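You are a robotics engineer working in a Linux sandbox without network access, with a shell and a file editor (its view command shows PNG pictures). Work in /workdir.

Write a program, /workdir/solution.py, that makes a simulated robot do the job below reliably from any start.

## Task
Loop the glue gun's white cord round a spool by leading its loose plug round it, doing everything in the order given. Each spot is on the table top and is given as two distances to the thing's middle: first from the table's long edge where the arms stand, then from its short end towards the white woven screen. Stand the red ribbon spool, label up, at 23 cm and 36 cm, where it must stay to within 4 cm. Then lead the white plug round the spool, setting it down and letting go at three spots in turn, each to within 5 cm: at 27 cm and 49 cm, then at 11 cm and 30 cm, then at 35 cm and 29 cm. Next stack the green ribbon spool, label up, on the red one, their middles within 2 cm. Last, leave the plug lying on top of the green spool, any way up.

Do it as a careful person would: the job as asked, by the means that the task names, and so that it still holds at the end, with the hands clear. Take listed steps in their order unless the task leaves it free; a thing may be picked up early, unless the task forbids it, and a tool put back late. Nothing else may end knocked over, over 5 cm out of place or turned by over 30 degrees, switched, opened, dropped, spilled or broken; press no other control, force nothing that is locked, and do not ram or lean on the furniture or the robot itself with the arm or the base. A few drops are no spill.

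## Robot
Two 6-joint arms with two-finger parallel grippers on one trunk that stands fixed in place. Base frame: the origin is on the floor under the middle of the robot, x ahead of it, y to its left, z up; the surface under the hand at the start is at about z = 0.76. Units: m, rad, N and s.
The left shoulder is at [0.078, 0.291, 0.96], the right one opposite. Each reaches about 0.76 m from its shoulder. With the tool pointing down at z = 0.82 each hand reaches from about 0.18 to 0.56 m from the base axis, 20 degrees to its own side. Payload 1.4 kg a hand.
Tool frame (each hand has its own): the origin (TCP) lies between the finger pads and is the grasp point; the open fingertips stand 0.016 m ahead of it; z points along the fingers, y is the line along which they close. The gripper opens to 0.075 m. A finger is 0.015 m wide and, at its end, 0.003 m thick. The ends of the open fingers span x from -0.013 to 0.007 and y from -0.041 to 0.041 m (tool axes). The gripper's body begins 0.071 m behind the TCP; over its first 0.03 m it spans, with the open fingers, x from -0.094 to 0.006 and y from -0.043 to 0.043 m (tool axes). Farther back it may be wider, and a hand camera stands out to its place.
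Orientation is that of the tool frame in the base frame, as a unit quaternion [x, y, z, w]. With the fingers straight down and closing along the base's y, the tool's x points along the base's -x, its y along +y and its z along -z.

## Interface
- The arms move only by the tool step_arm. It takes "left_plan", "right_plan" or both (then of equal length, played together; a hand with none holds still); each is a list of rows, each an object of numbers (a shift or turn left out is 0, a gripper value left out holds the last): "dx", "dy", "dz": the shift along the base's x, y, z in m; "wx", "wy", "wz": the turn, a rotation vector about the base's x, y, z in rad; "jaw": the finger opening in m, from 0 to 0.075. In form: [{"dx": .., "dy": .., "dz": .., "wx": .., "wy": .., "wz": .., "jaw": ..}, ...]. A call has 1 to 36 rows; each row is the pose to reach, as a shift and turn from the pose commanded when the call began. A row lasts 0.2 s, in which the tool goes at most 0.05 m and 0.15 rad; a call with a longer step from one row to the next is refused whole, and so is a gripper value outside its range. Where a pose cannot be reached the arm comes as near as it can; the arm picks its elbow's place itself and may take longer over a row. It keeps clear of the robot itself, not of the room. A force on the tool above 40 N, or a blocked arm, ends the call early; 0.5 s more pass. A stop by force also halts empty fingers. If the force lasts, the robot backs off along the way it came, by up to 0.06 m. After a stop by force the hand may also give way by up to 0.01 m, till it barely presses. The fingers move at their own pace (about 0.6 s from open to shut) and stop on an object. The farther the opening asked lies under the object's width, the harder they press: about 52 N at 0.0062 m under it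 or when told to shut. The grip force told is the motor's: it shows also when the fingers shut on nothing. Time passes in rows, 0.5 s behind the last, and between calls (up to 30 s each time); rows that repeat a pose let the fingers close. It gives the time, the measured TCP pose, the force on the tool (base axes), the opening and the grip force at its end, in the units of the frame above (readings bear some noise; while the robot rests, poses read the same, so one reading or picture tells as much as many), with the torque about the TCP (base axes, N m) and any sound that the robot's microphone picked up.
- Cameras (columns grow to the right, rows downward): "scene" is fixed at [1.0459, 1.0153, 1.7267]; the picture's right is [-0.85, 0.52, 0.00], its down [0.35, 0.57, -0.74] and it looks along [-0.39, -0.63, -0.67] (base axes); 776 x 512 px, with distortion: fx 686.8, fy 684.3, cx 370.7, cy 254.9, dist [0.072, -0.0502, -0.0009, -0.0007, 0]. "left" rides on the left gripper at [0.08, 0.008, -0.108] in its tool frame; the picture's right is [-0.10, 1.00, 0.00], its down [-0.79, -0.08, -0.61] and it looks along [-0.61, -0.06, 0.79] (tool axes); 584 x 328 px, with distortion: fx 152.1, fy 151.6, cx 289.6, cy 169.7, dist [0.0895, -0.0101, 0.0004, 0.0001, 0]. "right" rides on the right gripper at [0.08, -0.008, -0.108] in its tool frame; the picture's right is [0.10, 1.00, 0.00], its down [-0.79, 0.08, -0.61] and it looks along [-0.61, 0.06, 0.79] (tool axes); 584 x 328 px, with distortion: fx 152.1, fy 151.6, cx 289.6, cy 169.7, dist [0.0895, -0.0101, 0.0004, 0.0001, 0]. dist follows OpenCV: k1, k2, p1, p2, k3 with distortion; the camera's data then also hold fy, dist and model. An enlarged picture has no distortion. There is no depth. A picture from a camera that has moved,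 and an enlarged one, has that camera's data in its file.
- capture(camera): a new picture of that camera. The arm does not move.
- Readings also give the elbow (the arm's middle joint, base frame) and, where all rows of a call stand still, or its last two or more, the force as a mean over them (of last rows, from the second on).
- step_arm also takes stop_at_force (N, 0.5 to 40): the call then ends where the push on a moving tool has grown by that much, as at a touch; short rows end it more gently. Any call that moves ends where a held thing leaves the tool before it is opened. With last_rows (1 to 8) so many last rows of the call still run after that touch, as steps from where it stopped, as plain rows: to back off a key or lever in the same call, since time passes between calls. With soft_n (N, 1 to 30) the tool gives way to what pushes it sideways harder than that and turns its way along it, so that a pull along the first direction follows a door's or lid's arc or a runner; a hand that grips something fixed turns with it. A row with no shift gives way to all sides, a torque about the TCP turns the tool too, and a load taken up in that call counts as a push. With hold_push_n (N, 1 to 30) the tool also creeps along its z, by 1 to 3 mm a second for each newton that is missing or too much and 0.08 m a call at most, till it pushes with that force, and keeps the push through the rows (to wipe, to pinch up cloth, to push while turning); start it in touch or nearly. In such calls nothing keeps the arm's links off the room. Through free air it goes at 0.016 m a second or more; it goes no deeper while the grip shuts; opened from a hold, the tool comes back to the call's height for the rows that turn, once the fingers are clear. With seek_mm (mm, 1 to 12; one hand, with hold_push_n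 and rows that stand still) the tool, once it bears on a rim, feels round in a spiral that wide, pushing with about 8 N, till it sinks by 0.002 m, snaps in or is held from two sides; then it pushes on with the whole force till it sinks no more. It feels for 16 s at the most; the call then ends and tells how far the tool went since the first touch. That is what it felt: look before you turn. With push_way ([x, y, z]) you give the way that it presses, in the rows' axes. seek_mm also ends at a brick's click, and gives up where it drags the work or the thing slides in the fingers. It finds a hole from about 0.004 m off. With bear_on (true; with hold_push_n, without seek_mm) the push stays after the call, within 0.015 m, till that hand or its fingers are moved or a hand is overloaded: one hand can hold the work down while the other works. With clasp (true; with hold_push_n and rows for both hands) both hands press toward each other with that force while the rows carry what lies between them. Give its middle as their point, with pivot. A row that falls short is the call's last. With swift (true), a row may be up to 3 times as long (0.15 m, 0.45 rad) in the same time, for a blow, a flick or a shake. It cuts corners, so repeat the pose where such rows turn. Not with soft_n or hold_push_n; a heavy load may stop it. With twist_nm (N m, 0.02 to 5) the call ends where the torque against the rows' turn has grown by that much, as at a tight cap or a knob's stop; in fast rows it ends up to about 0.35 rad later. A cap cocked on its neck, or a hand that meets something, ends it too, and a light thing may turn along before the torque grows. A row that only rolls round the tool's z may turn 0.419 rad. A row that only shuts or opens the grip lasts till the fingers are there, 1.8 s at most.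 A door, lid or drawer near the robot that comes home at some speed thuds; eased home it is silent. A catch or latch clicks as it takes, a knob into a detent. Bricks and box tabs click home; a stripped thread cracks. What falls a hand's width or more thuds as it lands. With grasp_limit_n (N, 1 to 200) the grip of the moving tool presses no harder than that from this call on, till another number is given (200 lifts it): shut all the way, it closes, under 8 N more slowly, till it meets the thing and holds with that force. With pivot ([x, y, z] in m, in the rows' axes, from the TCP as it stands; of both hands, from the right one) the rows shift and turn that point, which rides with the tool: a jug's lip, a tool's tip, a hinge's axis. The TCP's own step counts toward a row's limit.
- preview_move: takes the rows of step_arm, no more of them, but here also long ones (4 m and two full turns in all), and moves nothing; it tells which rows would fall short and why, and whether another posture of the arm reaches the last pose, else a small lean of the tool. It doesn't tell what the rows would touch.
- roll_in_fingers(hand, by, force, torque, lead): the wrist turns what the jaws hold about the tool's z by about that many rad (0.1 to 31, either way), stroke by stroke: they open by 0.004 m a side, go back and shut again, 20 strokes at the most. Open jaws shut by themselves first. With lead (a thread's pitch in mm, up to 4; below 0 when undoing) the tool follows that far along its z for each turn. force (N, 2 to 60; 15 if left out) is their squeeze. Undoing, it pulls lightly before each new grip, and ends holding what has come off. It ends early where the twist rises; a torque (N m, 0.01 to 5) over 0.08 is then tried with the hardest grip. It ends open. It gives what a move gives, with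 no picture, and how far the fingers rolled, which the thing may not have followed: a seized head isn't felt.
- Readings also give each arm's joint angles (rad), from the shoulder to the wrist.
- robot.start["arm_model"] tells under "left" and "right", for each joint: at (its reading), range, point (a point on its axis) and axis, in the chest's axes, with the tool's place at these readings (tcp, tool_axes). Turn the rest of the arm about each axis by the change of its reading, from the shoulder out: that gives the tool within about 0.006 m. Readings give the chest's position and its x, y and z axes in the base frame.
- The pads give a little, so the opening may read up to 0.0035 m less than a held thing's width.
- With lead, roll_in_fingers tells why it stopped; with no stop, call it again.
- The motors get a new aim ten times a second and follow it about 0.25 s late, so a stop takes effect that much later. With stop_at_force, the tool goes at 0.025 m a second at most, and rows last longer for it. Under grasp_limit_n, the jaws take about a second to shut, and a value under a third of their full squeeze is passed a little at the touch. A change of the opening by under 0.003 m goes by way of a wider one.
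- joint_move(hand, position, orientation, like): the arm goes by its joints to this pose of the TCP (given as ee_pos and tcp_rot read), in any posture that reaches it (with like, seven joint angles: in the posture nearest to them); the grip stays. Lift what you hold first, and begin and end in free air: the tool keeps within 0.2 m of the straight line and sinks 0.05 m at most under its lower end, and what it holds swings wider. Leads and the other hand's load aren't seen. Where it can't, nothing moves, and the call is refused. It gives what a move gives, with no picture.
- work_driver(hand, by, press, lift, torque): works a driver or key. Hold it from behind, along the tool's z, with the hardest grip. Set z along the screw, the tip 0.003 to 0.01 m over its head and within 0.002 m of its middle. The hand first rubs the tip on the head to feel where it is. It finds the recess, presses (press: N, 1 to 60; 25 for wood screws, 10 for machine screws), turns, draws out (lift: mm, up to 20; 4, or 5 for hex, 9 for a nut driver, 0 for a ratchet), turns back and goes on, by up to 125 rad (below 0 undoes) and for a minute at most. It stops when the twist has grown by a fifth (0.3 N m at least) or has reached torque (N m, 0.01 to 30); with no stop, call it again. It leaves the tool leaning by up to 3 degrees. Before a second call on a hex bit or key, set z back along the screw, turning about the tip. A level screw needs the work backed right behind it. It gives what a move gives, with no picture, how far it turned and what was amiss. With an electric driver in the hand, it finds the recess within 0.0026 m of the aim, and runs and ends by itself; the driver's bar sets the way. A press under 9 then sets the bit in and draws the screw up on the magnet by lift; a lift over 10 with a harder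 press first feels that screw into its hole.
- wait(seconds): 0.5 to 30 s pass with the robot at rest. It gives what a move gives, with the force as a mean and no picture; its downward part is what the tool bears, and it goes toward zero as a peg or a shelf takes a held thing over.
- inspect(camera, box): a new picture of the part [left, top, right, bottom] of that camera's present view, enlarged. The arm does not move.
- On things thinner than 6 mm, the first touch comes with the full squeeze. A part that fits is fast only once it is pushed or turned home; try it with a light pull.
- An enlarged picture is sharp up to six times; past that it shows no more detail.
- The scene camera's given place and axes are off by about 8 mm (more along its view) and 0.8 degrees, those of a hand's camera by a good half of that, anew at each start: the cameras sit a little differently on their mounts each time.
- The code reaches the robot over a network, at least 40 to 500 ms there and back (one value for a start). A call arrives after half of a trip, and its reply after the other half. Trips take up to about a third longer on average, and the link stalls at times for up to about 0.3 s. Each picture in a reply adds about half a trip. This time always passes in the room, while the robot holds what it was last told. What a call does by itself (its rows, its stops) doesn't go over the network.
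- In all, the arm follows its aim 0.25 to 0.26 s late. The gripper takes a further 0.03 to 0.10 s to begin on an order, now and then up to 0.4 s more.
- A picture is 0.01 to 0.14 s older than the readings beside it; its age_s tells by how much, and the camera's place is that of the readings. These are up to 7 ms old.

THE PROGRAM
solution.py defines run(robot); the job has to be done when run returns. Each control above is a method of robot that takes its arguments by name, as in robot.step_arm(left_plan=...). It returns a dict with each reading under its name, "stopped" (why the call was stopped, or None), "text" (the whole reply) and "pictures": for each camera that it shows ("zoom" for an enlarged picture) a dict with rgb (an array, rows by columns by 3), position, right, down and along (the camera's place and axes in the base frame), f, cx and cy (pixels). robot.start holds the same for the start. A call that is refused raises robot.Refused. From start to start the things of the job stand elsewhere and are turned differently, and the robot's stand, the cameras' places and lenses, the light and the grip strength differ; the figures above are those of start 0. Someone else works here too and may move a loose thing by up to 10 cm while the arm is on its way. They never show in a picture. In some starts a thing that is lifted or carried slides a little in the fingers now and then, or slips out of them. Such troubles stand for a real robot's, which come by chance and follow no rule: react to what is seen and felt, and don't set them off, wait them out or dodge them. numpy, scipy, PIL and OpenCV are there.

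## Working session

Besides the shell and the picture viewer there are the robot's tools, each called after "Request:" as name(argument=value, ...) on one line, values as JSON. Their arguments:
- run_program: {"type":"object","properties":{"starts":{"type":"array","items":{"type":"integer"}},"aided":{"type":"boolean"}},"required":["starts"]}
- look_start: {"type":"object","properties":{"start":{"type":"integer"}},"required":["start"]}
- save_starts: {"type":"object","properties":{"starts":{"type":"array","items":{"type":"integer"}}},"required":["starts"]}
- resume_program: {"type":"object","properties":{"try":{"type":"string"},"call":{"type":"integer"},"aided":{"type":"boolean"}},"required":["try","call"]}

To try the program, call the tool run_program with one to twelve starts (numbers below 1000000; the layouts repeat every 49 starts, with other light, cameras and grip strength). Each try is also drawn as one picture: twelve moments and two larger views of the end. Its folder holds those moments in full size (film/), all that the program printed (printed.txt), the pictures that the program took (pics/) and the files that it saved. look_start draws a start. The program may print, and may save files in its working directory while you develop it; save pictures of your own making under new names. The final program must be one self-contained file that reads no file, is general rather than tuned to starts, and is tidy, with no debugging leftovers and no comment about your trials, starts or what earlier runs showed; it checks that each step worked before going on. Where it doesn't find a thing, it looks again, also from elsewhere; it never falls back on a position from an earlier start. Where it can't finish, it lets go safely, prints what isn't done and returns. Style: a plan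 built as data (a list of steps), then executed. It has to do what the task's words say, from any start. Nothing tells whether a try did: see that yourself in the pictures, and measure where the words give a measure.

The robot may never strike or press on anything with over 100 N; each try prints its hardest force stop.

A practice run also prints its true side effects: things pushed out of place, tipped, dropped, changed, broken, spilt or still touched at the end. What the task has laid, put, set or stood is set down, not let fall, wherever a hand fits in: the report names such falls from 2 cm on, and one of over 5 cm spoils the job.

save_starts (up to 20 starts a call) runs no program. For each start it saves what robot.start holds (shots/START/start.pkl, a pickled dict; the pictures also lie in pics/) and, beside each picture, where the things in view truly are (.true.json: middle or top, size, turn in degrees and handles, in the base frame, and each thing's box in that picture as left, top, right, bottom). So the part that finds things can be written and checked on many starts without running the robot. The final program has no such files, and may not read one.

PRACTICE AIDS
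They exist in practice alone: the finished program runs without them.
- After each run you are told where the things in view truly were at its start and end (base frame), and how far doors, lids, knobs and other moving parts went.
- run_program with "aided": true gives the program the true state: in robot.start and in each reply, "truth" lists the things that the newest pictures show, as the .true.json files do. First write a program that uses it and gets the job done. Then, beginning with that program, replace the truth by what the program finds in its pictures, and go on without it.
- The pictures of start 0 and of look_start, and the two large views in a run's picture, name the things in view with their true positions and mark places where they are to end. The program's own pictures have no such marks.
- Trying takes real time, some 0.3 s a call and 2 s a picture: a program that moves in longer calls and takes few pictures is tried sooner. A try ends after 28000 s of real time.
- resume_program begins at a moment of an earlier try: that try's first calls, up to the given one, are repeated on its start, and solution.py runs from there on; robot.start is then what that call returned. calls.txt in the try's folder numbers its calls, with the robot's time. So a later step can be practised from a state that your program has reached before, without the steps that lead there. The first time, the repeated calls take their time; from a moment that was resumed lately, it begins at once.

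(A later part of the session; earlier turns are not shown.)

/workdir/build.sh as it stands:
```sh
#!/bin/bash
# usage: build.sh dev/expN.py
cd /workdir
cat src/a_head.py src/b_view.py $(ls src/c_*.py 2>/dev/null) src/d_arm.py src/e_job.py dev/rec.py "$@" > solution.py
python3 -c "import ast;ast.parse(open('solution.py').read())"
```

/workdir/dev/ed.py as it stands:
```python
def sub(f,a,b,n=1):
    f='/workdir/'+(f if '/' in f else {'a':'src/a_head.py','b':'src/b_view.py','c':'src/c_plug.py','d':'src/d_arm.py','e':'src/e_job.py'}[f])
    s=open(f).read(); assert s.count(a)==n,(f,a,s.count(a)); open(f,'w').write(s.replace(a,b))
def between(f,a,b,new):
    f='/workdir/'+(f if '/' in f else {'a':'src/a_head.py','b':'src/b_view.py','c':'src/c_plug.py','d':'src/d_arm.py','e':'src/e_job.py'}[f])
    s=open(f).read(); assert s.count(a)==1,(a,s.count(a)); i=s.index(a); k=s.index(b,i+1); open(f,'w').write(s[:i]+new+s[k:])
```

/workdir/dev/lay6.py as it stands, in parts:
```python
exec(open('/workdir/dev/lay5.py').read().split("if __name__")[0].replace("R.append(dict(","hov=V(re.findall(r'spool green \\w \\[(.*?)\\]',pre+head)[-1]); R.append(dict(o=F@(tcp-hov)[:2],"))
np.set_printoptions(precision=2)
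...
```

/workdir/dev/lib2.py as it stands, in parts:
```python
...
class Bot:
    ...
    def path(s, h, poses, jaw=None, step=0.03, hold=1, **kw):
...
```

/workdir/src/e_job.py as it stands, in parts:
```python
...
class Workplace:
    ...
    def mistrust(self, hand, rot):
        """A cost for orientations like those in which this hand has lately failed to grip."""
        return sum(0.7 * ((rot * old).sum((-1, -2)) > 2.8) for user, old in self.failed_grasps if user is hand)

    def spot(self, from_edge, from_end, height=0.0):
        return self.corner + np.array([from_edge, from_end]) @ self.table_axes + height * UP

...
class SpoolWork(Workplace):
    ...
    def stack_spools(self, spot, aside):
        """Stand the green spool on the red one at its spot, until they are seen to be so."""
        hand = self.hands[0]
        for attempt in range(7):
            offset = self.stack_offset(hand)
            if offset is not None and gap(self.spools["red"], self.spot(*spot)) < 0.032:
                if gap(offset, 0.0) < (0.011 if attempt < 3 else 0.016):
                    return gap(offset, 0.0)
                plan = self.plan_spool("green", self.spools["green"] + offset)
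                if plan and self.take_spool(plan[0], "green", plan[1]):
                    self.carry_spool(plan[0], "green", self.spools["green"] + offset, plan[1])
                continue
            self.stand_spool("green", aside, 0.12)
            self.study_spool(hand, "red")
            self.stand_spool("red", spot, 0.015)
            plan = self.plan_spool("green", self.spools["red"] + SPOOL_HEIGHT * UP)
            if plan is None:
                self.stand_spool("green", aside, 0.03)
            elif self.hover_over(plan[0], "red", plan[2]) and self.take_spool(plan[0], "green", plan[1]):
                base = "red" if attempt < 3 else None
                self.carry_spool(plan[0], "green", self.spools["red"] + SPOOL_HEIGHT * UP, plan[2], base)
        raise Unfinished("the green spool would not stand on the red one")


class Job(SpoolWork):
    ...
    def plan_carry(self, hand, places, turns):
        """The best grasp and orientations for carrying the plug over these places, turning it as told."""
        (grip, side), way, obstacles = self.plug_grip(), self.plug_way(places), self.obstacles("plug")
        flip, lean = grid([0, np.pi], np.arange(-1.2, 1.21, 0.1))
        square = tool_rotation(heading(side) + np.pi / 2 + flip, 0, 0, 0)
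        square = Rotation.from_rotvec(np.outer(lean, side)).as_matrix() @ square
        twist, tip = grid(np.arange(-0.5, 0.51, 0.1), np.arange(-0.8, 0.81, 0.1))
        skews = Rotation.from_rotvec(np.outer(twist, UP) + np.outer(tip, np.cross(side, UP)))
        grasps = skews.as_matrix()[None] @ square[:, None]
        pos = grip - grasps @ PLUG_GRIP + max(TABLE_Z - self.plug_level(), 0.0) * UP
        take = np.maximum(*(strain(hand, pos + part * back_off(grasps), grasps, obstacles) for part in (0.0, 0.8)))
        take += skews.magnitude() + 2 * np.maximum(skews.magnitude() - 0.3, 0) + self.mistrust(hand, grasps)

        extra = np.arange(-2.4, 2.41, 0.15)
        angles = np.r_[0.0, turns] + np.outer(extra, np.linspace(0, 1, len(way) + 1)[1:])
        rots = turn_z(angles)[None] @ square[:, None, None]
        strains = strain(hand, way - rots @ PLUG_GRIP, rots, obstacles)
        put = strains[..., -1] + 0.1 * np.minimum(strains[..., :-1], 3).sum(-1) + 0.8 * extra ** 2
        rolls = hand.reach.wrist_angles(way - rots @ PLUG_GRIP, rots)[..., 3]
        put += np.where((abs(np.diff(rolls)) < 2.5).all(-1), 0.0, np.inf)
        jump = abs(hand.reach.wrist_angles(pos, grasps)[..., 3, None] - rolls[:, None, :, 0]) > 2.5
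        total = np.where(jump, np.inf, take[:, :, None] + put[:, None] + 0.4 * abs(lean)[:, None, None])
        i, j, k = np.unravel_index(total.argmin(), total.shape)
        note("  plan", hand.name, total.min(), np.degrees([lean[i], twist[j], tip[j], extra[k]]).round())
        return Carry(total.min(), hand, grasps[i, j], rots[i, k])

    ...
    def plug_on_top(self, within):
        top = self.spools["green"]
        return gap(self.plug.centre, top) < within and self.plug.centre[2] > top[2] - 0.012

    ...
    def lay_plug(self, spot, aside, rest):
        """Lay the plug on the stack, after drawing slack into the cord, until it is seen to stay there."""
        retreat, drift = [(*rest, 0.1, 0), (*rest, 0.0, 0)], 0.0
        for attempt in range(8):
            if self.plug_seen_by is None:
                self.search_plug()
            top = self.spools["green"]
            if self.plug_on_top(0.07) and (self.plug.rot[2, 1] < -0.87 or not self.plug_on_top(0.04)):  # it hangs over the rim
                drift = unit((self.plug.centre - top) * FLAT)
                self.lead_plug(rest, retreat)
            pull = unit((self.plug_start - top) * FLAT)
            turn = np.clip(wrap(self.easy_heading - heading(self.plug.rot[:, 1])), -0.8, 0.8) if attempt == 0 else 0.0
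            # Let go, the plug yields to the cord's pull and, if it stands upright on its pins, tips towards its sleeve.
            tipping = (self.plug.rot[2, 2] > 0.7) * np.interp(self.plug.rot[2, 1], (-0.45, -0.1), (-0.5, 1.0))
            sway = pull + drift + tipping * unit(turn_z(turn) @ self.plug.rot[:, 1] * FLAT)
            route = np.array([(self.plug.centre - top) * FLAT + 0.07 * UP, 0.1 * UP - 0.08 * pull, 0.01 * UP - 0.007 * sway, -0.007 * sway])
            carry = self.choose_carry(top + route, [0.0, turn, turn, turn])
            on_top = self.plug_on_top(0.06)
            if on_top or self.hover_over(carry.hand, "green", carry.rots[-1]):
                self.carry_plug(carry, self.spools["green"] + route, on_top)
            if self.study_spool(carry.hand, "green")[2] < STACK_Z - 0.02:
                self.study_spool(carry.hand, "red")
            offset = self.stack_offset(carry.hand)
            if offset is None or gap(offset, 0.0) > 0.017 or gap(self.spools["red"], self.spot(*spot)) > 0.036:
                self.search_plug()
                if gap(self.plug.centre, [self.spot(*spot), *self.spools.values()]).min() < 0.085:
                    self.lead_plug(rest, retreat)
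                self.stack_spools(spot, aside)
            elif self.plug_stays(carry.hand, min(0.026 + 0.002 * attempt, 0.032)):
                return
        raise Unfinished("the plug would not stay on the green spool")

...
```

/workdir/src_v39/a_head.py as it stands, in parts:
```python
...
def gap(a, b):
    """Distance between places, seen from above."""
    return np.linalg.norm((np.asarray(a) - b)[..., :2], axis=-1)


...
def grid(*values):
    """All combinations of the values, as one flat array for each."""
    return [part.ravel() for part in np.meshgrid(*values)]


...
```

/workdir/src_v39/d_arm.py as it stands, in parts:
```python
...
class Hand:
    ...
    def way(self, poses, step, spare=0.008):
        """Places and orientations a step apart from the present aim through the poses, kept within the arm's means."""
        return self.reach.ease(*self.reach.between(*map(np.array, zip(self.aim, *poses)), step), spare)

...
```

```bash
cd /workdir && python3 dev/lay5.py '044*'; for s in 800068; do echo == $s; grep -n "STOP\|goal error\|^red\|^s[123] \|^stacked" runs/044_start$s/log.txt | cut -c1-170;  sed -n '/STEP lay/,$p' runs/044_start$s/log.txt | grep -v "heights" | cut -c1-150 | head -120; done
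```

```text
 6 044_800029 y  99 p/r  -9/ -72 t 92 op39 held [ 0.3 -0.4] -> -26/ -86 t 90 dy  -6 rest [ 0.1 -2.0] 8.9 
10 044_800033 y -50 p/r  -3/ -75 t 89 op40 held [ 1.0  1.1] ->   ?/   ? t 88 dy  72 rest [ 6.4  5.8] 1.5 !!!!!!
14 044_800037 y -42 p/r   2/   4 t  2 op30 held [ 1.2  0.4] -> -27/   0 t 35 dy   8 rest [ 2.9  0.8] 8.5 !
18 044_800041 y-148 p/r  -7/   4 t  5 op30 held [ 1.3 -0.3] -> -33/   7 t 50 dy  11 rest [ 2.5 -0.3] 8.2 !
43 044_800017 y 111 p/r -17/ -49 t 84 op22 held [ 0.1 -3.1] ->   ?/   ? t 58 dy -50 rest [-1.2 -5.1] 1.9 !!!
43 044_800066 y  39 p/r -19/ -45 t 33 op36 held [ 0.5 -0.4] -> -51/ -20 t 50 dy   7 rest [ 1.5 -0.7] 8.2 
45 044_800019 y  39 p/r -19/ -26 t 28 op35 held [-0.0  0.1] -> -48/  -3 t 50 dy   6 rest [ 1.7 -0.6] 8.2 
45 044_800068 y  32 p/r -16/ -29 t 30 op35 held [ 1.3  0.0] -> -14/ -72 t 86 dy  16 rest [ 4.0  4.0] 1.9 !!!
== 800068
11:goal error [-0.5 -0.1  0. ]
47:red plug [ 18.  -15.2   2. ] 67.0 0 [-0.3 -1.3  1.7] [ 0.9 27.   1.7] call 133 t 252.5
71:s1 plug [  3.9 -12.8   2. ] 51.0 11 [-0.3 -1.3  1.7] [ 0.9 27.   1.7] call 183 t 355.7
94:s2 plug [-12.1   4.9   2. ] 43.0 9 [-0.3 -1.3  1.7] [ 0.9 27.   1.7] call 229 t 446.2
120:s3 plug [11.6  5.9  2.1] 31.0 30 [-0.3 -1.3  1.7] [ 0.9 27.   1.7] call 281 t 556.0
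133:stacked plug [11.6  5.9  2.1] 31.0 30 [-0.3 -1.3  1.7] [-0.2 -1.5  5.1] call 312 t 615.3
173:   STOP step_arm stopped in row 4 (left hand): the force on the tool passed its limit at 42 N (the readings are from after the stop); the commanded pose is now the me
176:   STOP step_arm stopped in row 2 (left hand): the force on the tool passed its limit at 40 N (the readings are from after the stop); the commanded pose is now the me
STEP lay the plug on the green spool call 312
  plan left 0.189 [-17.  -0.  -0.  -0.]
  plan right 4.3273 [-69. -11.  23.   9.]
   spool green l [ 0.  -0.6  6.4] 1.27 err [ 0.2  0.9 -0.4] i 68 call 315
FORCED OFFSET [ 0.8899  0.4562 -0.    ]
   TRACK 0.33 [11.9  7.3  2.7] 23/-23/-22 el54 | [11.6  5.9  2.1] 31.0 30 i 69 call 318
  down -0.0049 -0.0176 r 0.4962 [11.8  6.3  4.9  2.8  2.8  4.2  1.5  0.2  0.3]
   TRACK 0.27 [12.1  7.3  2.8] 22/-20/-22 el32 | [11.6  5.9  2.1] 31.0 30 i 70 call 331
  opening 0.0348 [-0.0009  0.0015  0.0024] level -0.001
   INHAND grip [ 1.  -1.1  0.6] 29.0 29 0.0348 i 71
   WAY 0 l [12.1  7.  18.9] off [-0.1 -0.1 -0.2] 1 0.0346
   WAY 1 l [11.6  7.2 17.1] off [-0.1  0.   1. ] 1 0.0346
   WAY 2 l [-6.4  4.  21. ] off [-0.   0.3  0.1] 1 0.0332
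   WAY 3 l [ 0.2  0.7 12.2] off [ 0.4 -0.3 -0.1] 1 0.0332
   WAY 4 l [ 0.6  0.6 11.6] off [-0.  -0.2 -0.6] 0 0.0332
   INHAND over [ 0.8 -0.9  0.3] 33.0 27 0.0332 i 72
  down -0.0021 -0.0174 r 0.4092 [9.1 4.6 3.9 3.7 0.3 2.3 0.6 0.4]
   HELD [1.2 0.1 9.2] 0.032
end.h plug [ 1.  -0.9  8.7] 32.0 30 [-0.3 -1.3  1.7] [-0.1 -1.6  5.1] call 352 t 682.2
   spool green l [-0.  -0.9  6.6] 1.25 err [ 0.1  0.9 -0.2] i 74 call 358
   spool green l [ 0.1 -1.2  6.3] 1.47 err [ 0.2  0.6 -0.5] i 75 call 361
   FOOT [-0.4  0.4  0. ] [-0.3 -1.5  3.4] [-0.1 -1.8  6.8] i 76
   FIND 0.00 [ 0.8 -4.1  3.7] 106/6/2 el60 | [1.2 3.9 1.9] 48.0 86 i 77 call 365
   FIND -0.19 [-1.6  2.3  8. ] -153/66/73 el70 | [1.2 3.9 1.9] 48.0 86 i 77 call 365
   spool green l [-0.1 -1.   6.6] 1.25 err [ 0.   0.8 -0.2] i 78 call 366
  on top? [0.0129 0.0112 0.0233] 0.8195 False 0.0
   FIND -0.04 [ 0.7 -4.   3.9] 107/6/2 el60 | [1.2 3.9 1.9] 48.0 86 i 81 call 370
   FIND 0.32 [1.5 6.  3. ] -28/-14/-72 el78 | [1.2 3.9 1.9] 48.0 86 i 81 call 370
   PLUG none i 82
   FIND 0.70 [1.7 5.5 1.6] -25/-16/-83 el79 | [1.2 3.9 1.9] 48.0 86 i 83 call 376
   FIND 0.24 [1.8 5.6 1.5] -26/-13/-76 el79 | [1.2 3.9 1.9] 48.0 86 i 83 call 376
   PLUG 0.49 [1.7 5.6 1.8] -25/-16/-83 el53 | [1.2 3.9 1.9] 48.0 86 i 84 call 379
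   PLUG none i 84
  plan left 2.5734 [ 0.  6. -0. -0.]
  plan right 5.1312 [-46.  17.  11.  26.]
   spool green l [ 0.  -1.   6.6] 1.23 err [ 0.1  0.8 -0.2] i 85 call 382
   TRACK 0.45 [2.3 5.2 0.7] -25/-5/-79 el68 | [1.2 3.9 1.9] 48.0 86 i 86 call 385
   STOP step_arm stopped in row 4 (left hand): the force on the tool passed its limit at 42 N (the readings are from after the stop); the commanded po
  down 0.0635 -0.0149 r 0.3899 [64.6  0.   0.1  0.3  0.4  0.3]
   TRACK 0.30 [1.7 5.3 1.5] -24/-9/-83 el65 | [1.2 3.7 1.7] 37.0 86 i 87 call 395
   STOP step_arm stopped in row 2 (left hand): the force on the tool passed its limit at 40 N (the readings are from after the stop); the commanded po
  opening 0.0 [ 0.0035 -0.0028  0.0054] level 0.024
   spool green l [-0.5 -3.9  6.6] 1.23 err [ 0.1  0.9 -0.2] i 88 call 402
   spool green l [-0.5 -3.9  6.6] 1.23 err [ 0.1  0.9 -0.2] i 89 call 403
   spool green l [-0.3 -4.2  6.3] 1.45 err [ 0.3  0.6 -0.5] i 90 call 406
   FOOT [-0.2  0.9  0. ] [-0.5 -3.9  3.4] [-0.6 -4.8  6.8] i 91
   FIND -0.13 [ 1.6 -3.5  2. ] 116/31/67 el49 | [ 4.9 -2.   2. ] 51.0 12 i 92 call 410
   spool green l [-0.6 -4.   6.8] 1.38 err [0.  0.8 0. ] i 93 call 411
  on top? [ 0.0166  0.0962 -0.0364] 0.7739 False 0.0
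   FIND -0.12 [ 1.1 -1.9  0.9] -59/-20/-68 el53 | [ 4.9 -2.   2. ] 51.0 12 i 96 call 415
   FIND 0.25 [ 5.1 -1.5  2.4] 56/3/4 el50 | [ 4.9 -2.   2. ] 51.0 12 i 97 call 417
   FIND -0.02 [-3.7  1.8  8.8] 37/-2/-56 el47 | [ 4.9 -2.   2. ] 51.0 12 i 97 call 417
   PLUG 0.29 [ 5.  -0.9  3.1] 51/-1/7 el62 | [ 4.9 -2.   2. ] 51.0 12 i 98 call 420
  plan left 0.1987 [-11.  -6.  -0.  -0.]
  plan right 2.2556 [-40.  -6.  -0.  -0.]
   spool green l [-0.4 -3.7  6.5] 1.31 err [ 0.2  1.1 -0.3] i 99 call 423
   TRACK 0.12 [ 5.  -1.   2.6] 51/5/2 el59 | [ 4.9 -2.   2. ] 51.0 12 i 100 call 426
  down -0.0033 -0.0157 r 0.4513 [11.   2.   2.2  4.   3.4  4.   0.4  0.2  0.1]
   TRACK -0.24 [ 2.2 -1.3  3.2] 31/-2/-7 el44 | [ 4.9 -2.   2. ] 51.0 12 i 101 call 439
  opening 0.0294 [-0.0017  0.0005  0.0005] level -0.0002
   INHAND grip [ 0.5 -0.6  0.8] 46.0 13 0.0294 i 102
   WAY 0 l [ 5.3 -1.2 18.3] off [-0.5 -0.   0. ] 1 0.0294
   WAY 1 l [ 5.4 -0.9 18.3] off [-0.3  0.2 -0. ] 1 0.0294
   WAY 2 l [-7.1 -0.  20.8] off [-0.4  0.2  0.5] 0 0.0294
   WAY 3 l [-1.7 -4.1 12.3] off [ 0.  0. -0.] 1 0.0294
   WAY 4 l [-1.3 -4.3 11.6] off [-0.3  0.2 -0.3] 0 0.0294
   INHAND over [ 0.5 -0.4  0.7] 52.0 13 0.0294 i 103
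  down -0.0001 -0.0092 r 0.4097 [10.2  3.5  3.9  4.1  2.   0.3]
   HELD [-1.3 -4.2  9.5] 0.029
end.h plug [-1.2 -4.8  8.8] 52.0 13 [-0.5 -4.   1.7] [-0.5 -4.8  5.1] call 458 t 909.0
   spool green l [-0.4 -3.9  6.7] 0.91 err [ 0.1  0.9 -0.1] i 105 call 464
   spool green l [-0.3 -4.2  6.3] 0.97 err [ 0.2  0.6 -0.5] i 106 call 467
   FOOT [-0.2  0.9  0. ] [-0.5 -4.   3.4] [-0.5 -4.8  6.8] i 107
   FIND 0.10 [ 1.5 -5.2  3.4] -42/-5/33 el63 | [ 0.1 -3.6  8.2] 49.0 50 i 108 call 471
   FIND 0.36 [ 0.7 -2.1  8.7] 45/-51/4 el64 | [ 0.1 -3.6  8.2] 49.0 50 i 108 call 471
   PLUG 0.34 [ 0.8 -2.2  8.2] 48/-51/4 el74 | [ 0.1 -3.6  8.2] 49.0 50 i 109 call 474
   spool green l [-0.5 -3.9  6.8] 0.99 err [0.  0.9 0. ] i 110 call 475
  on top? [0.0124 0.0171 0.0144] 0.8227 True 0.2293
end plug [ 0.1 -3.6  8.2] 49.0 50 [-0.5 -4.   1.7] [-0.5 -4.8  5.1] call 480 t 958.8
RESULT done
```

```bash
cd /workdir && (python3 dev/lay5.py '03[5-9]*'; python3 dev/lay5.py '04[12]*') | sort -n; cat dev/lay5.py; sed -n 1,45p src/d_arm.py
```

```text
 0 038_102900 y-127 p/r  -4/   2 t  6 op30 held [-0.7 -0.2] -> -37/   3 t 43 dy  16 rest [ 0.6 -0.1] 8.4 
 0 038_600005 y-126 p/r  -6/   7 t  8 op29 held [-1.6 -0.2] -> -34/   3 t 34 dy  16 rest [-0.7 -0.2] 8.5 
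 1 038_600006 y 122 p/r   4/   0 t  5 op29 held [-0.2  0.2] -> -43/  35 t 50 dy -15 rest [ 0.6 -0.6] 8.6 
 2 038_600007 y  49 p/r -22/ -15 t 27 op32 held [-3.5  0.5] ->   5/  -2 t  8 dy  10 rest [-3.5 -0.0] 7.2 !!
 2 039_5000   y  52 p/r -31/ -11 t 31 op32 held [-2.1  0.3] ->   1/  -8 t 28 dy   4 rest [-1.9  0.2] 8.6 
 2 039_600007 y  43 p/r -32/  -7 t 35 op30 held [-1.4  0.3] -> -39/   6 t 35 dy  10 rest [-1.0 -0.3] 8.6 
 3 039_700017 y -40 p/r   2/   4 t  3 op30 held [-1.3  0.2] -> -32/  -4 t 40 dy  20 rest [ 0.3  0.3] 8.4 
 4 035_110254 y -46 p/r   2/  17 t  4 op29 held [-1.6  0.3] -> -26/  11 t 38 dy  16 rest [ 0.2  0.6] 8.5 
10 039_700024 y -10 p/r   6/ -73 t 89 op40 held [-0.6 -0.1] -> -24/ -85 t 90 dy 111 rest [ 1.1 -0.2] 8.8 
12 035_122512 y  21 p/r  -7/  11 t 18 op30 held [-2.2 -0.1] ->  -7/  -7 t 17 dy  66 rest [ 1.5 -7.9] 2.0 !!!!!
12 038_122512 y  48 p/r  -6/  -5 t 20 op29 held [-2.0  0.6] -> -34/   9 t 31 dy   6 rest [-1.4  0.2] 8.7 
14 035_147014 y -44 p/r -27/   4 t 35 op29 held [-2.8  0.1] -> -14/   1 t 26 dy   0 rest [-3.2 -0.0] 7.8 !
14 038_147014 y -43 p/r  -6/   3 t  9 op30 held [-1.6  0.4] -> -31/  -0 t 37 dy   6 rest [-0.4  0.6] 8.5 
17 039_700031 y-120 p/r  -2/ -66 t 91 op39 held [ 0.6 -0.6] ->  -3/ -81 t 90 dy-154 rest [ 0.5 -0.4] 8.4 
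18 038_196018 y-146 p/r -10/   8 t  9 op30 held [-0.1  0.1] -> -45/   3 t 50 dy  11 rest [ 1.1  0.4] 8.2 
24 039_700038 y  10 p/r  15/  -8 t  8 op29 held [-1.1  0.5] -> -47/  -5 t 49 dy  25 rest [ 2.2  0.1] 8.3 
29 042_800003 y -99 p/r -30/  47 t 56 op38 held [-1.4 -0.2] -> -37/  -0 t 36 dy  33 rest [-0.2 -0.4] 8.5 
30 035_245030 y  65 p/r  -7/  -7 t 22 op30 held [-1.6  0.5] -> -37/  13 t 34 dy   0 rest [-1.2 -0.0] 8.7 
31 039_700045 y-108 p/r   0/ -73 t 89 op38 held [ 0.7 -1.1] ->  -1/ -87 t 90 dy 146 rest [ 1.1 -0.9] 8.3 
37 035_294037 y-142 p/r  -7/ -64 t 89 op40 held [-0.3 -0.5] ->  41/  21 t 59 dy -53 rest [-2.9  1.6] 8.0 !
37 038_294037 y 157 p/r  10/   0 t 11 op29 held [-0.1 -0.5] ->  31/  -3 t 41 dy   8 rest [-1.3 -0.5] 8.5 
38 039_700003 y 170 p/r  13/  13 t  3 op30 held [ 0.0  0.4] ->  28/   1 t 30 dy   8 rest [-0.9  0.3] 8.6 
39 035_343039 y-118 p/r  -2/  -8 t  2 op30 held [-0.5 -0.8] -> -38/  -2 t 40 dy  14 rest [ 0.4 -0.7] 8.4 
39 039_700053 y-117 p/r   3/  -7 t  2 op29 held [-0.7 -0.7] -> -28/  -5 t 35 dy  10 rest [-0.6 -0.8] 8.5 
41 035_392041 y  34 p/r -23/ -43 t 56 op35 held [-1.4 -0.3] -> -44/ -37 t 47 dy   8 rest [-0.6 -0.7] 8.7 
43 035_441043 y  28 p/r -21/ -41 t 23 op30 held [-0.9 -0.1] -> -43/  -4 t 45 dy  19 rest [ 0.7 -0.5] 8.4 
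43 041_800017 y  63 p/r -19/ -50 t 46 op50 held [-1.0  0.0] -> -44/ -19 t 49 dy   5 rest [ 0.7 -1.2] 8.4 
43 041_800066 y  58 p/r -16/ -53 t 43 op47 held [ 0.2 -0.3] -> -83/ -83 t 90 dy  17 rest [ 2.6 -1.1] 8.7 !
43 042_800017 y  72 p/r -19/ -50 t 44 op50 held [-0.9  0.0] -> -40/ -21 t 42 dy  -4 rest [-0.2 -0.3] 8.6 
43 042_800066 y  26 p/r -25/ -37 t 30 op29 held [ 0.0  0.0] -> -53/  -3 t 50 dy  14 rest [ 1.3 -0.1] 8.2 
43 042_800115 y  72 p/r -20/ -49 t 50 op50 held [-1.1  0.1] -> -78/-103 t 90 dy   9 rest [ 2.1 -1.6] 8.6 !
43 042_800164 y  26 p/r -22/ -24 t 36 op29 held [ 0.4 -0.2] -> -55/ -10 t 58 dy  24 rest [ 1.8 -1.4] 8.3 
45 038_600001 y  39 p/r -17/ -21 t 29 op34 held [-1.5  0.6] -> -44/  -2 t 40 dy   5 rest [ 0.1  0.1] 8.5 
45 039_700010 y  36 p/r -16/ -24 t 26 op34 held [-0.9  0.4] -> -47/  -4 t 50 dy   9 rest [ 1.7 -0.2] 8.2 
46 038_600002 y-122 p/r   5/  -7 t  3 op30 held [ 0.2 -1.3] -> -33/  -2 t 34 dy  34 rest [ 0.6 -1.1] 8.5 
46 039_600002 y -95 p/r   4/  -5 t 22 op29 held [-1.5 -0.8] -> -25/  -5 t 29 dy   5 rest [-1.5 -0.8] 8.6 
47 035_539047 y -81 p/r -25/  49 t 51 op37 held [-1.5  0.6] -> -38/  10 t 44 dy  15 rest [-0.0  1.2] 8.4 
47 038_600003 y-102 p/r -24/  54 t 60 op47 held [-1.3  0.0] -> -36/   5 t 40 dy  30 rest [-0.5  0.9] 8.4 
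47 039_700061 y -89 p/r -25/  44 t 43 op36 held [-1.7  0.5] -> -31/   5 t 35 dy  22 rest [-0.8  0.3] 8.5 
48 035_490048 y -54 p/r  -3/   2 t  5 op29 held [-1.2 -0.1] -> -34/  -0 t 40 dy   5 rest [ 0.2 -0.0] 8.4 
48 038_600004 y -54 p/r   3/   2 t  6 op30 held [-1.1 -0.0] -> -35/   1 t 39 dy   7 rest [-0.1  0.1] 8.4 
import sys,re,glob,numpy as np
np.set_printoptions(precision=1,suppress=True,sign=' ',floatmode='fixed')
V=lambda s:np.array(s.split(),float)
R=[]
pat=sys.argv[1:] or ['02[5-9]*','03*','04*']
for r in sorted(sum([glob.glob('/workdir/runs/'+p) for p in pat],[])):
    try: T=re.sub(r'[ ]+',' ',open(r+'/log.txt').read()).replace('[ ','[').replace(' ]',']')
    except Exception: continue
    if 'STEP lay' not in T or '| [' not in T: continue
    pre,L=T.split('STEP lay')
    start=V(re.search(r'PLUG \S+ \[.*?\| \[(.*?)\]',pre)[1])
    for k,h in enumerate(re.finditer(r'end\.h plug \[(.*?)\] (\S+) (\S+) (.*) call',L)):
        head=L[:h.start()]; S=[V(x) for x in re.findall(r'\[(.*?)\]',h[4])]
        if not S: continue
        g=max(S,key=lambda s:s[2]); P=V(h[1])
        if P[2]<6: continue
        nxt=re.search(r'FIND.*?\| \[(.*?)\] (\S+) (\S+)',L[h.end():])
        if not nxt: continue
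        Q=V(nxt[1]); pull=(start-g)[:2]/np.linalg.norm((start-g)[:2]); yaw=np.radians(float(h[2])); cord=np.array([np.cos(yaw),np.sin(yaw)])
        F=np.array([cord,[-cord[1],cord[0]]])
        fit=re.findall(r'PLUG \S+ \[.*?\] (\S+)/(\S+)/(\S+) ',pre+head)[-1]
        after=[(float(m[1]),m[3]) for m in list(re.finditer(r'(?:FIND|PLUG) (\S+) \[(.*?)\] (\S+) .*?\| \[(.*?)\]',L[h.end():]))[:4] if np.linalg.norm(V(m[2])-V(m[4]))<2.5]
        tcp=V(re.findall(r'HELD \[(.*?)\]',head)[-1]); op=re.findall(r'opening (\S+)',head)[-1]
        ih=re.findall(r'INHAND (\w+) \[(.*?)\] (\S+) (\S+)',head)[-2:]
        n=int(r.split('start')[1])
        R.append(dict(lay=n%49,n=r.split('/')[-1].replace('start','')+'#%d'%k,k=k,held=F@(P-g)[:2],rest=F@(Q-g)[:2],z=Q[2],t0=float(h[3]),t1=float(nxt[3]),pull=F@pull,yaw=float(h[2]),dyaw=(float(nxt[2])-float(h[2])+180)%360-180,
          tcp=F@(tcp-g)[:2],pitch=float(fit[1]),roll=float(fit[2]),after=max(after)[1].split('/')[1:] if after else ['?','?'],op=float(op),ih=ih,hz=P[2]))
if __name__=='__main__':
  for x in sorted(R,key=lambda x:(x['lay'],x['n'])):
    if x['k']==0 and np.linalg.norm(x['held'])<5:
        print('%2d'%x['lay'],x['n'][:-2].ljust(10),'y%4d'%x['yaw'],'p/r %3d/%4d t%3d'%(x['pitch'],x['roll'],x['t0']),'op%2.0f'%(1e3*x['op']),'held',x['held'],'-> %3s/%4s t%3d dy%4d'%(*x['after'],x['t1'],x['dyaw']),'rest',x['rest'],x['z'],'!'*int(np.linalg.norm(x['rest'])/1.15-1))
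# ---------------------------------------------------------------- moving

ROW_KEYS = ("dx", "dy", "dz", "wx", "wy", "wz")
HAND_BALLS = np.array([(0, 0, 0), (-0.015, 0, -0.04), (-0.07, 0, -0.08), (-0.015, 0, -0.08), (-0.044, 0, -0.12),
                       (0.04, 0, -0.11), (0.08, 0, -0.108)])
BALLS = np.array([0.03, 0.045, 0.08, 0.065, 0.045, 0.02, 0.025, 0.045, 0.05, 0.04, 0.04])


def outside(a, b):
    """Distance from a corner-shaped solid, given the distances beyond its two faces; negative inside it."""
    return np.hypot(np.maximum(a, 0), np.maximum(b, 0)) + np.minimum(np.maximum(a, b), 0)


def tool_rotation(bearing, pitch, yaw, roll):
    """Tool orientation from the arm's bearing and its wrist angles; all zero is fingers down, camera behind."""
    bearing, pitch, yaw, roll = np.broadcast_arrays(bearing, pitch, yaw, roll)
    lean = Rotation.from_euler("ZYX", np.stack([bearing, -pitch, yaw], -1).reshape(-1, 3)).as_matrix()
    return (lean @ np.diag([-1.0, 1.0, -1.0]) @ turn_z(roll.ravel() * 1.0)).reshape(roll.shape + (3, 3))


def hand_outline(opening):
    """Points on the outside of the fingers, the gripper's body and the camera, in the tool frame."""
    fingers = [(x, side * (opening / 2 + thick), z) for side in (-1, 1)
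               for z, thick, xs in ((0.016, 0.003, (-0.013, 0.007)), (-0.01, 0.007, (-0.025, 0.007)),
                                    (-0.04, 0.016, (-0.05, -0.02, 0.007)), (-0.065, 0.026, (-0.06, -0.03, 0.007)))
               for x in xs]
    body = [(x, y, z) for x, z in ((-0.094, -0.065), (-0.094, -0.1), (-0.085, -0.14), (0.007, -0.071))
            for y in np.linspace(-0.06, 0.06, 5)]
    camera = [np.array([0.08, 0.0, -0.108]) + d for d in np.r_[np.eye(3), -np.eye(3)] * [0.017, 0.025, 0.017]]
    return np.array(fingers + body + camera + [(0.04, 0.0, -0.11)])


def hand_solids(opening):
    """Convex solids that cover the fingers and the gripper's body, in the tool frame."""
    cuts = ((0.017, 0.004, -0.007), (-0.004, 0.008, -0.017), (-0.03, 0.02, -0.035), (-0.052, 0.03, -0.06), (-0.071, 0.03, -0.09))
    solids = [[(x, y, z) for x in (-0.094, 0.008) for y in (-0.062, 0.062) for z in (-0.06, -0.1)]]
    for side in (-1, 1):
        for pair in zip(cuts, cuts[1:]):
            solids.append([(x, side * (opening / 2 + y), z) for z, thick, back in pair
                           for x in (back, 0.008) for y in (-0.001, thick)])
    return np.array(solids)


class Reach:
    """Closed-form kinematics of one arm, from the robot's own description of it."""
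```

```bash
cd /workdir && cp -r src src_v40 && python3 - <<'EOF'
import sys; sys.path.insert(0,'/workdir/dev')
from ed import *
sub('e','''        twist, tip = grid(np.arange(-0.5, 0.51, 0.1), np.arange(-0.8, 0.81, 0.1))
''','''        twist, tip = grid(np.r_[-1.1, -0.8, np.arange(-0.5, 0.51, 0.1), 0.8, 1.1], np.arange(-0.8, 0.81, 0.1))
''')
sub('e','''        take += skews.magnitude() + 2 * np.maximum(skews.magnitude() - 0.3, 0) + self.mistrust(hand, grasps)
''','''        # Round a plug that lies half rolled over, the fingers tip with it, so that they pass above its pins.
        rolled = np.arctan2(-self.plug.rot[2, 0], self.plug.rot[2, 2])
        skew = np.hypot(twist, tip - np.sign(rolled) * np.interp(abs(rolled), (0.4, 0.6, 1.0, 1.12), (0.0, 0.25, 0.25, 0.0)))
        take += skew + 2 * np.clip(skew - 0.3, 0.0, 0.25) + self.mistrust(hand, grasps)
''')
sub('e','''            if self.plug_on_top(0.07) and (self.plug.rot[2, 1] < -0.87 or not self.plug_on_top(0.04)):  # it hangs over the rim
''','''            if gap(self.plug.centre, top) < 0.085 and (self.plug.rot[2, 1] < -0.87 or not self.plug_on_top(0.04)):
                # It hangs over the rim or has slid off: lay it afresh, aiming a little the other way.
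''')
sub('e','''gap(self.spools["red"], self.spot(*spot)) > 0.036:''','''gap(self.spools["red"], self.spot(*spot)) > 0.029:''')
sub('e','''gap(self.spools["red"], self.spot(*spot)) < 0.032:''','''gap(self.spools["red"], self.spot(*spot)) < 0.026:''')
EOF
./build.sh dev/x.py; python3 - <<'EOF'
for l in (29,41,43,47): print(l,[s for s in range(810000,810200) if s%49==l])
EOF
grep -h "spool green" runs/04[2-4]*/log.txt | tail -0; python3 - <<'EOF'
import glob,re,numpy as np
# measured offset of the red spool from its spot at the last check
for f in sorted(glob.glob('/workdir/runs/03[89]*/log.txt')+glob.glob('/workdir/runs/04*/log.txt')):
    t=open(f).read()
    try:
        e=np.array(re.search(r'goal error \[(.*?)\]',t)[1].split(),float)
        m=list(re.finditer(r'spool green . \[([^\]]*)\][^\n]*\n\s+FOOT \[([^\]]*)\] \[([^\]]*)\]',t))[-1]
    except Exception: continue
    r=np.array(m[1].split(),float)+np.array(m[2].split(),float)-e; tr=np.array(m[3].split(),float)
    print('%.1f/%.1f'%(np.hypot(*r[:2]),np.hypot(*tr[:2])),end=' ')
EOF
```

```text
29 [810048, 810097, 810146, 810195]
41 [810011, 810060, 810109, 810158]
43 [810013, 810062, 810111, 810160]
47 [810017, 810066, 810115, 810164]
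2.8/2.2 0.9/0.5 1.3/0.9 0.5/1.4 0.7/0.6 0.4/1.3 2.5/2.6 1.2/2.5 0.9/0.5 1.7/1.3 3.3/2.2 0.7/0.4 0.5/0.6 0.7/1.4 0.6/0.6 1.1/0.6 0.2/1.3 1.2/0.9 0.7/1.2 0.8/0.8 0.1/0.9 1.4/1.6 0.1/1.9 0.4/1.1 1.2/2.0 2.2/1.7 0.1/1.7 0.9/1.9 1.4/2.2 1.0/0.2 0.9/1.8 0.9/1.5 0.5/1.5 0.3/1.1 0.8/0.4 0.4/1.3 1.6/2.3 0.3/1.5 0.6/1.4 1.2/0.9 1.2/1.3 0.6/0.3 0.7/1.1 1.0/2.0 3.2/4.0 
```

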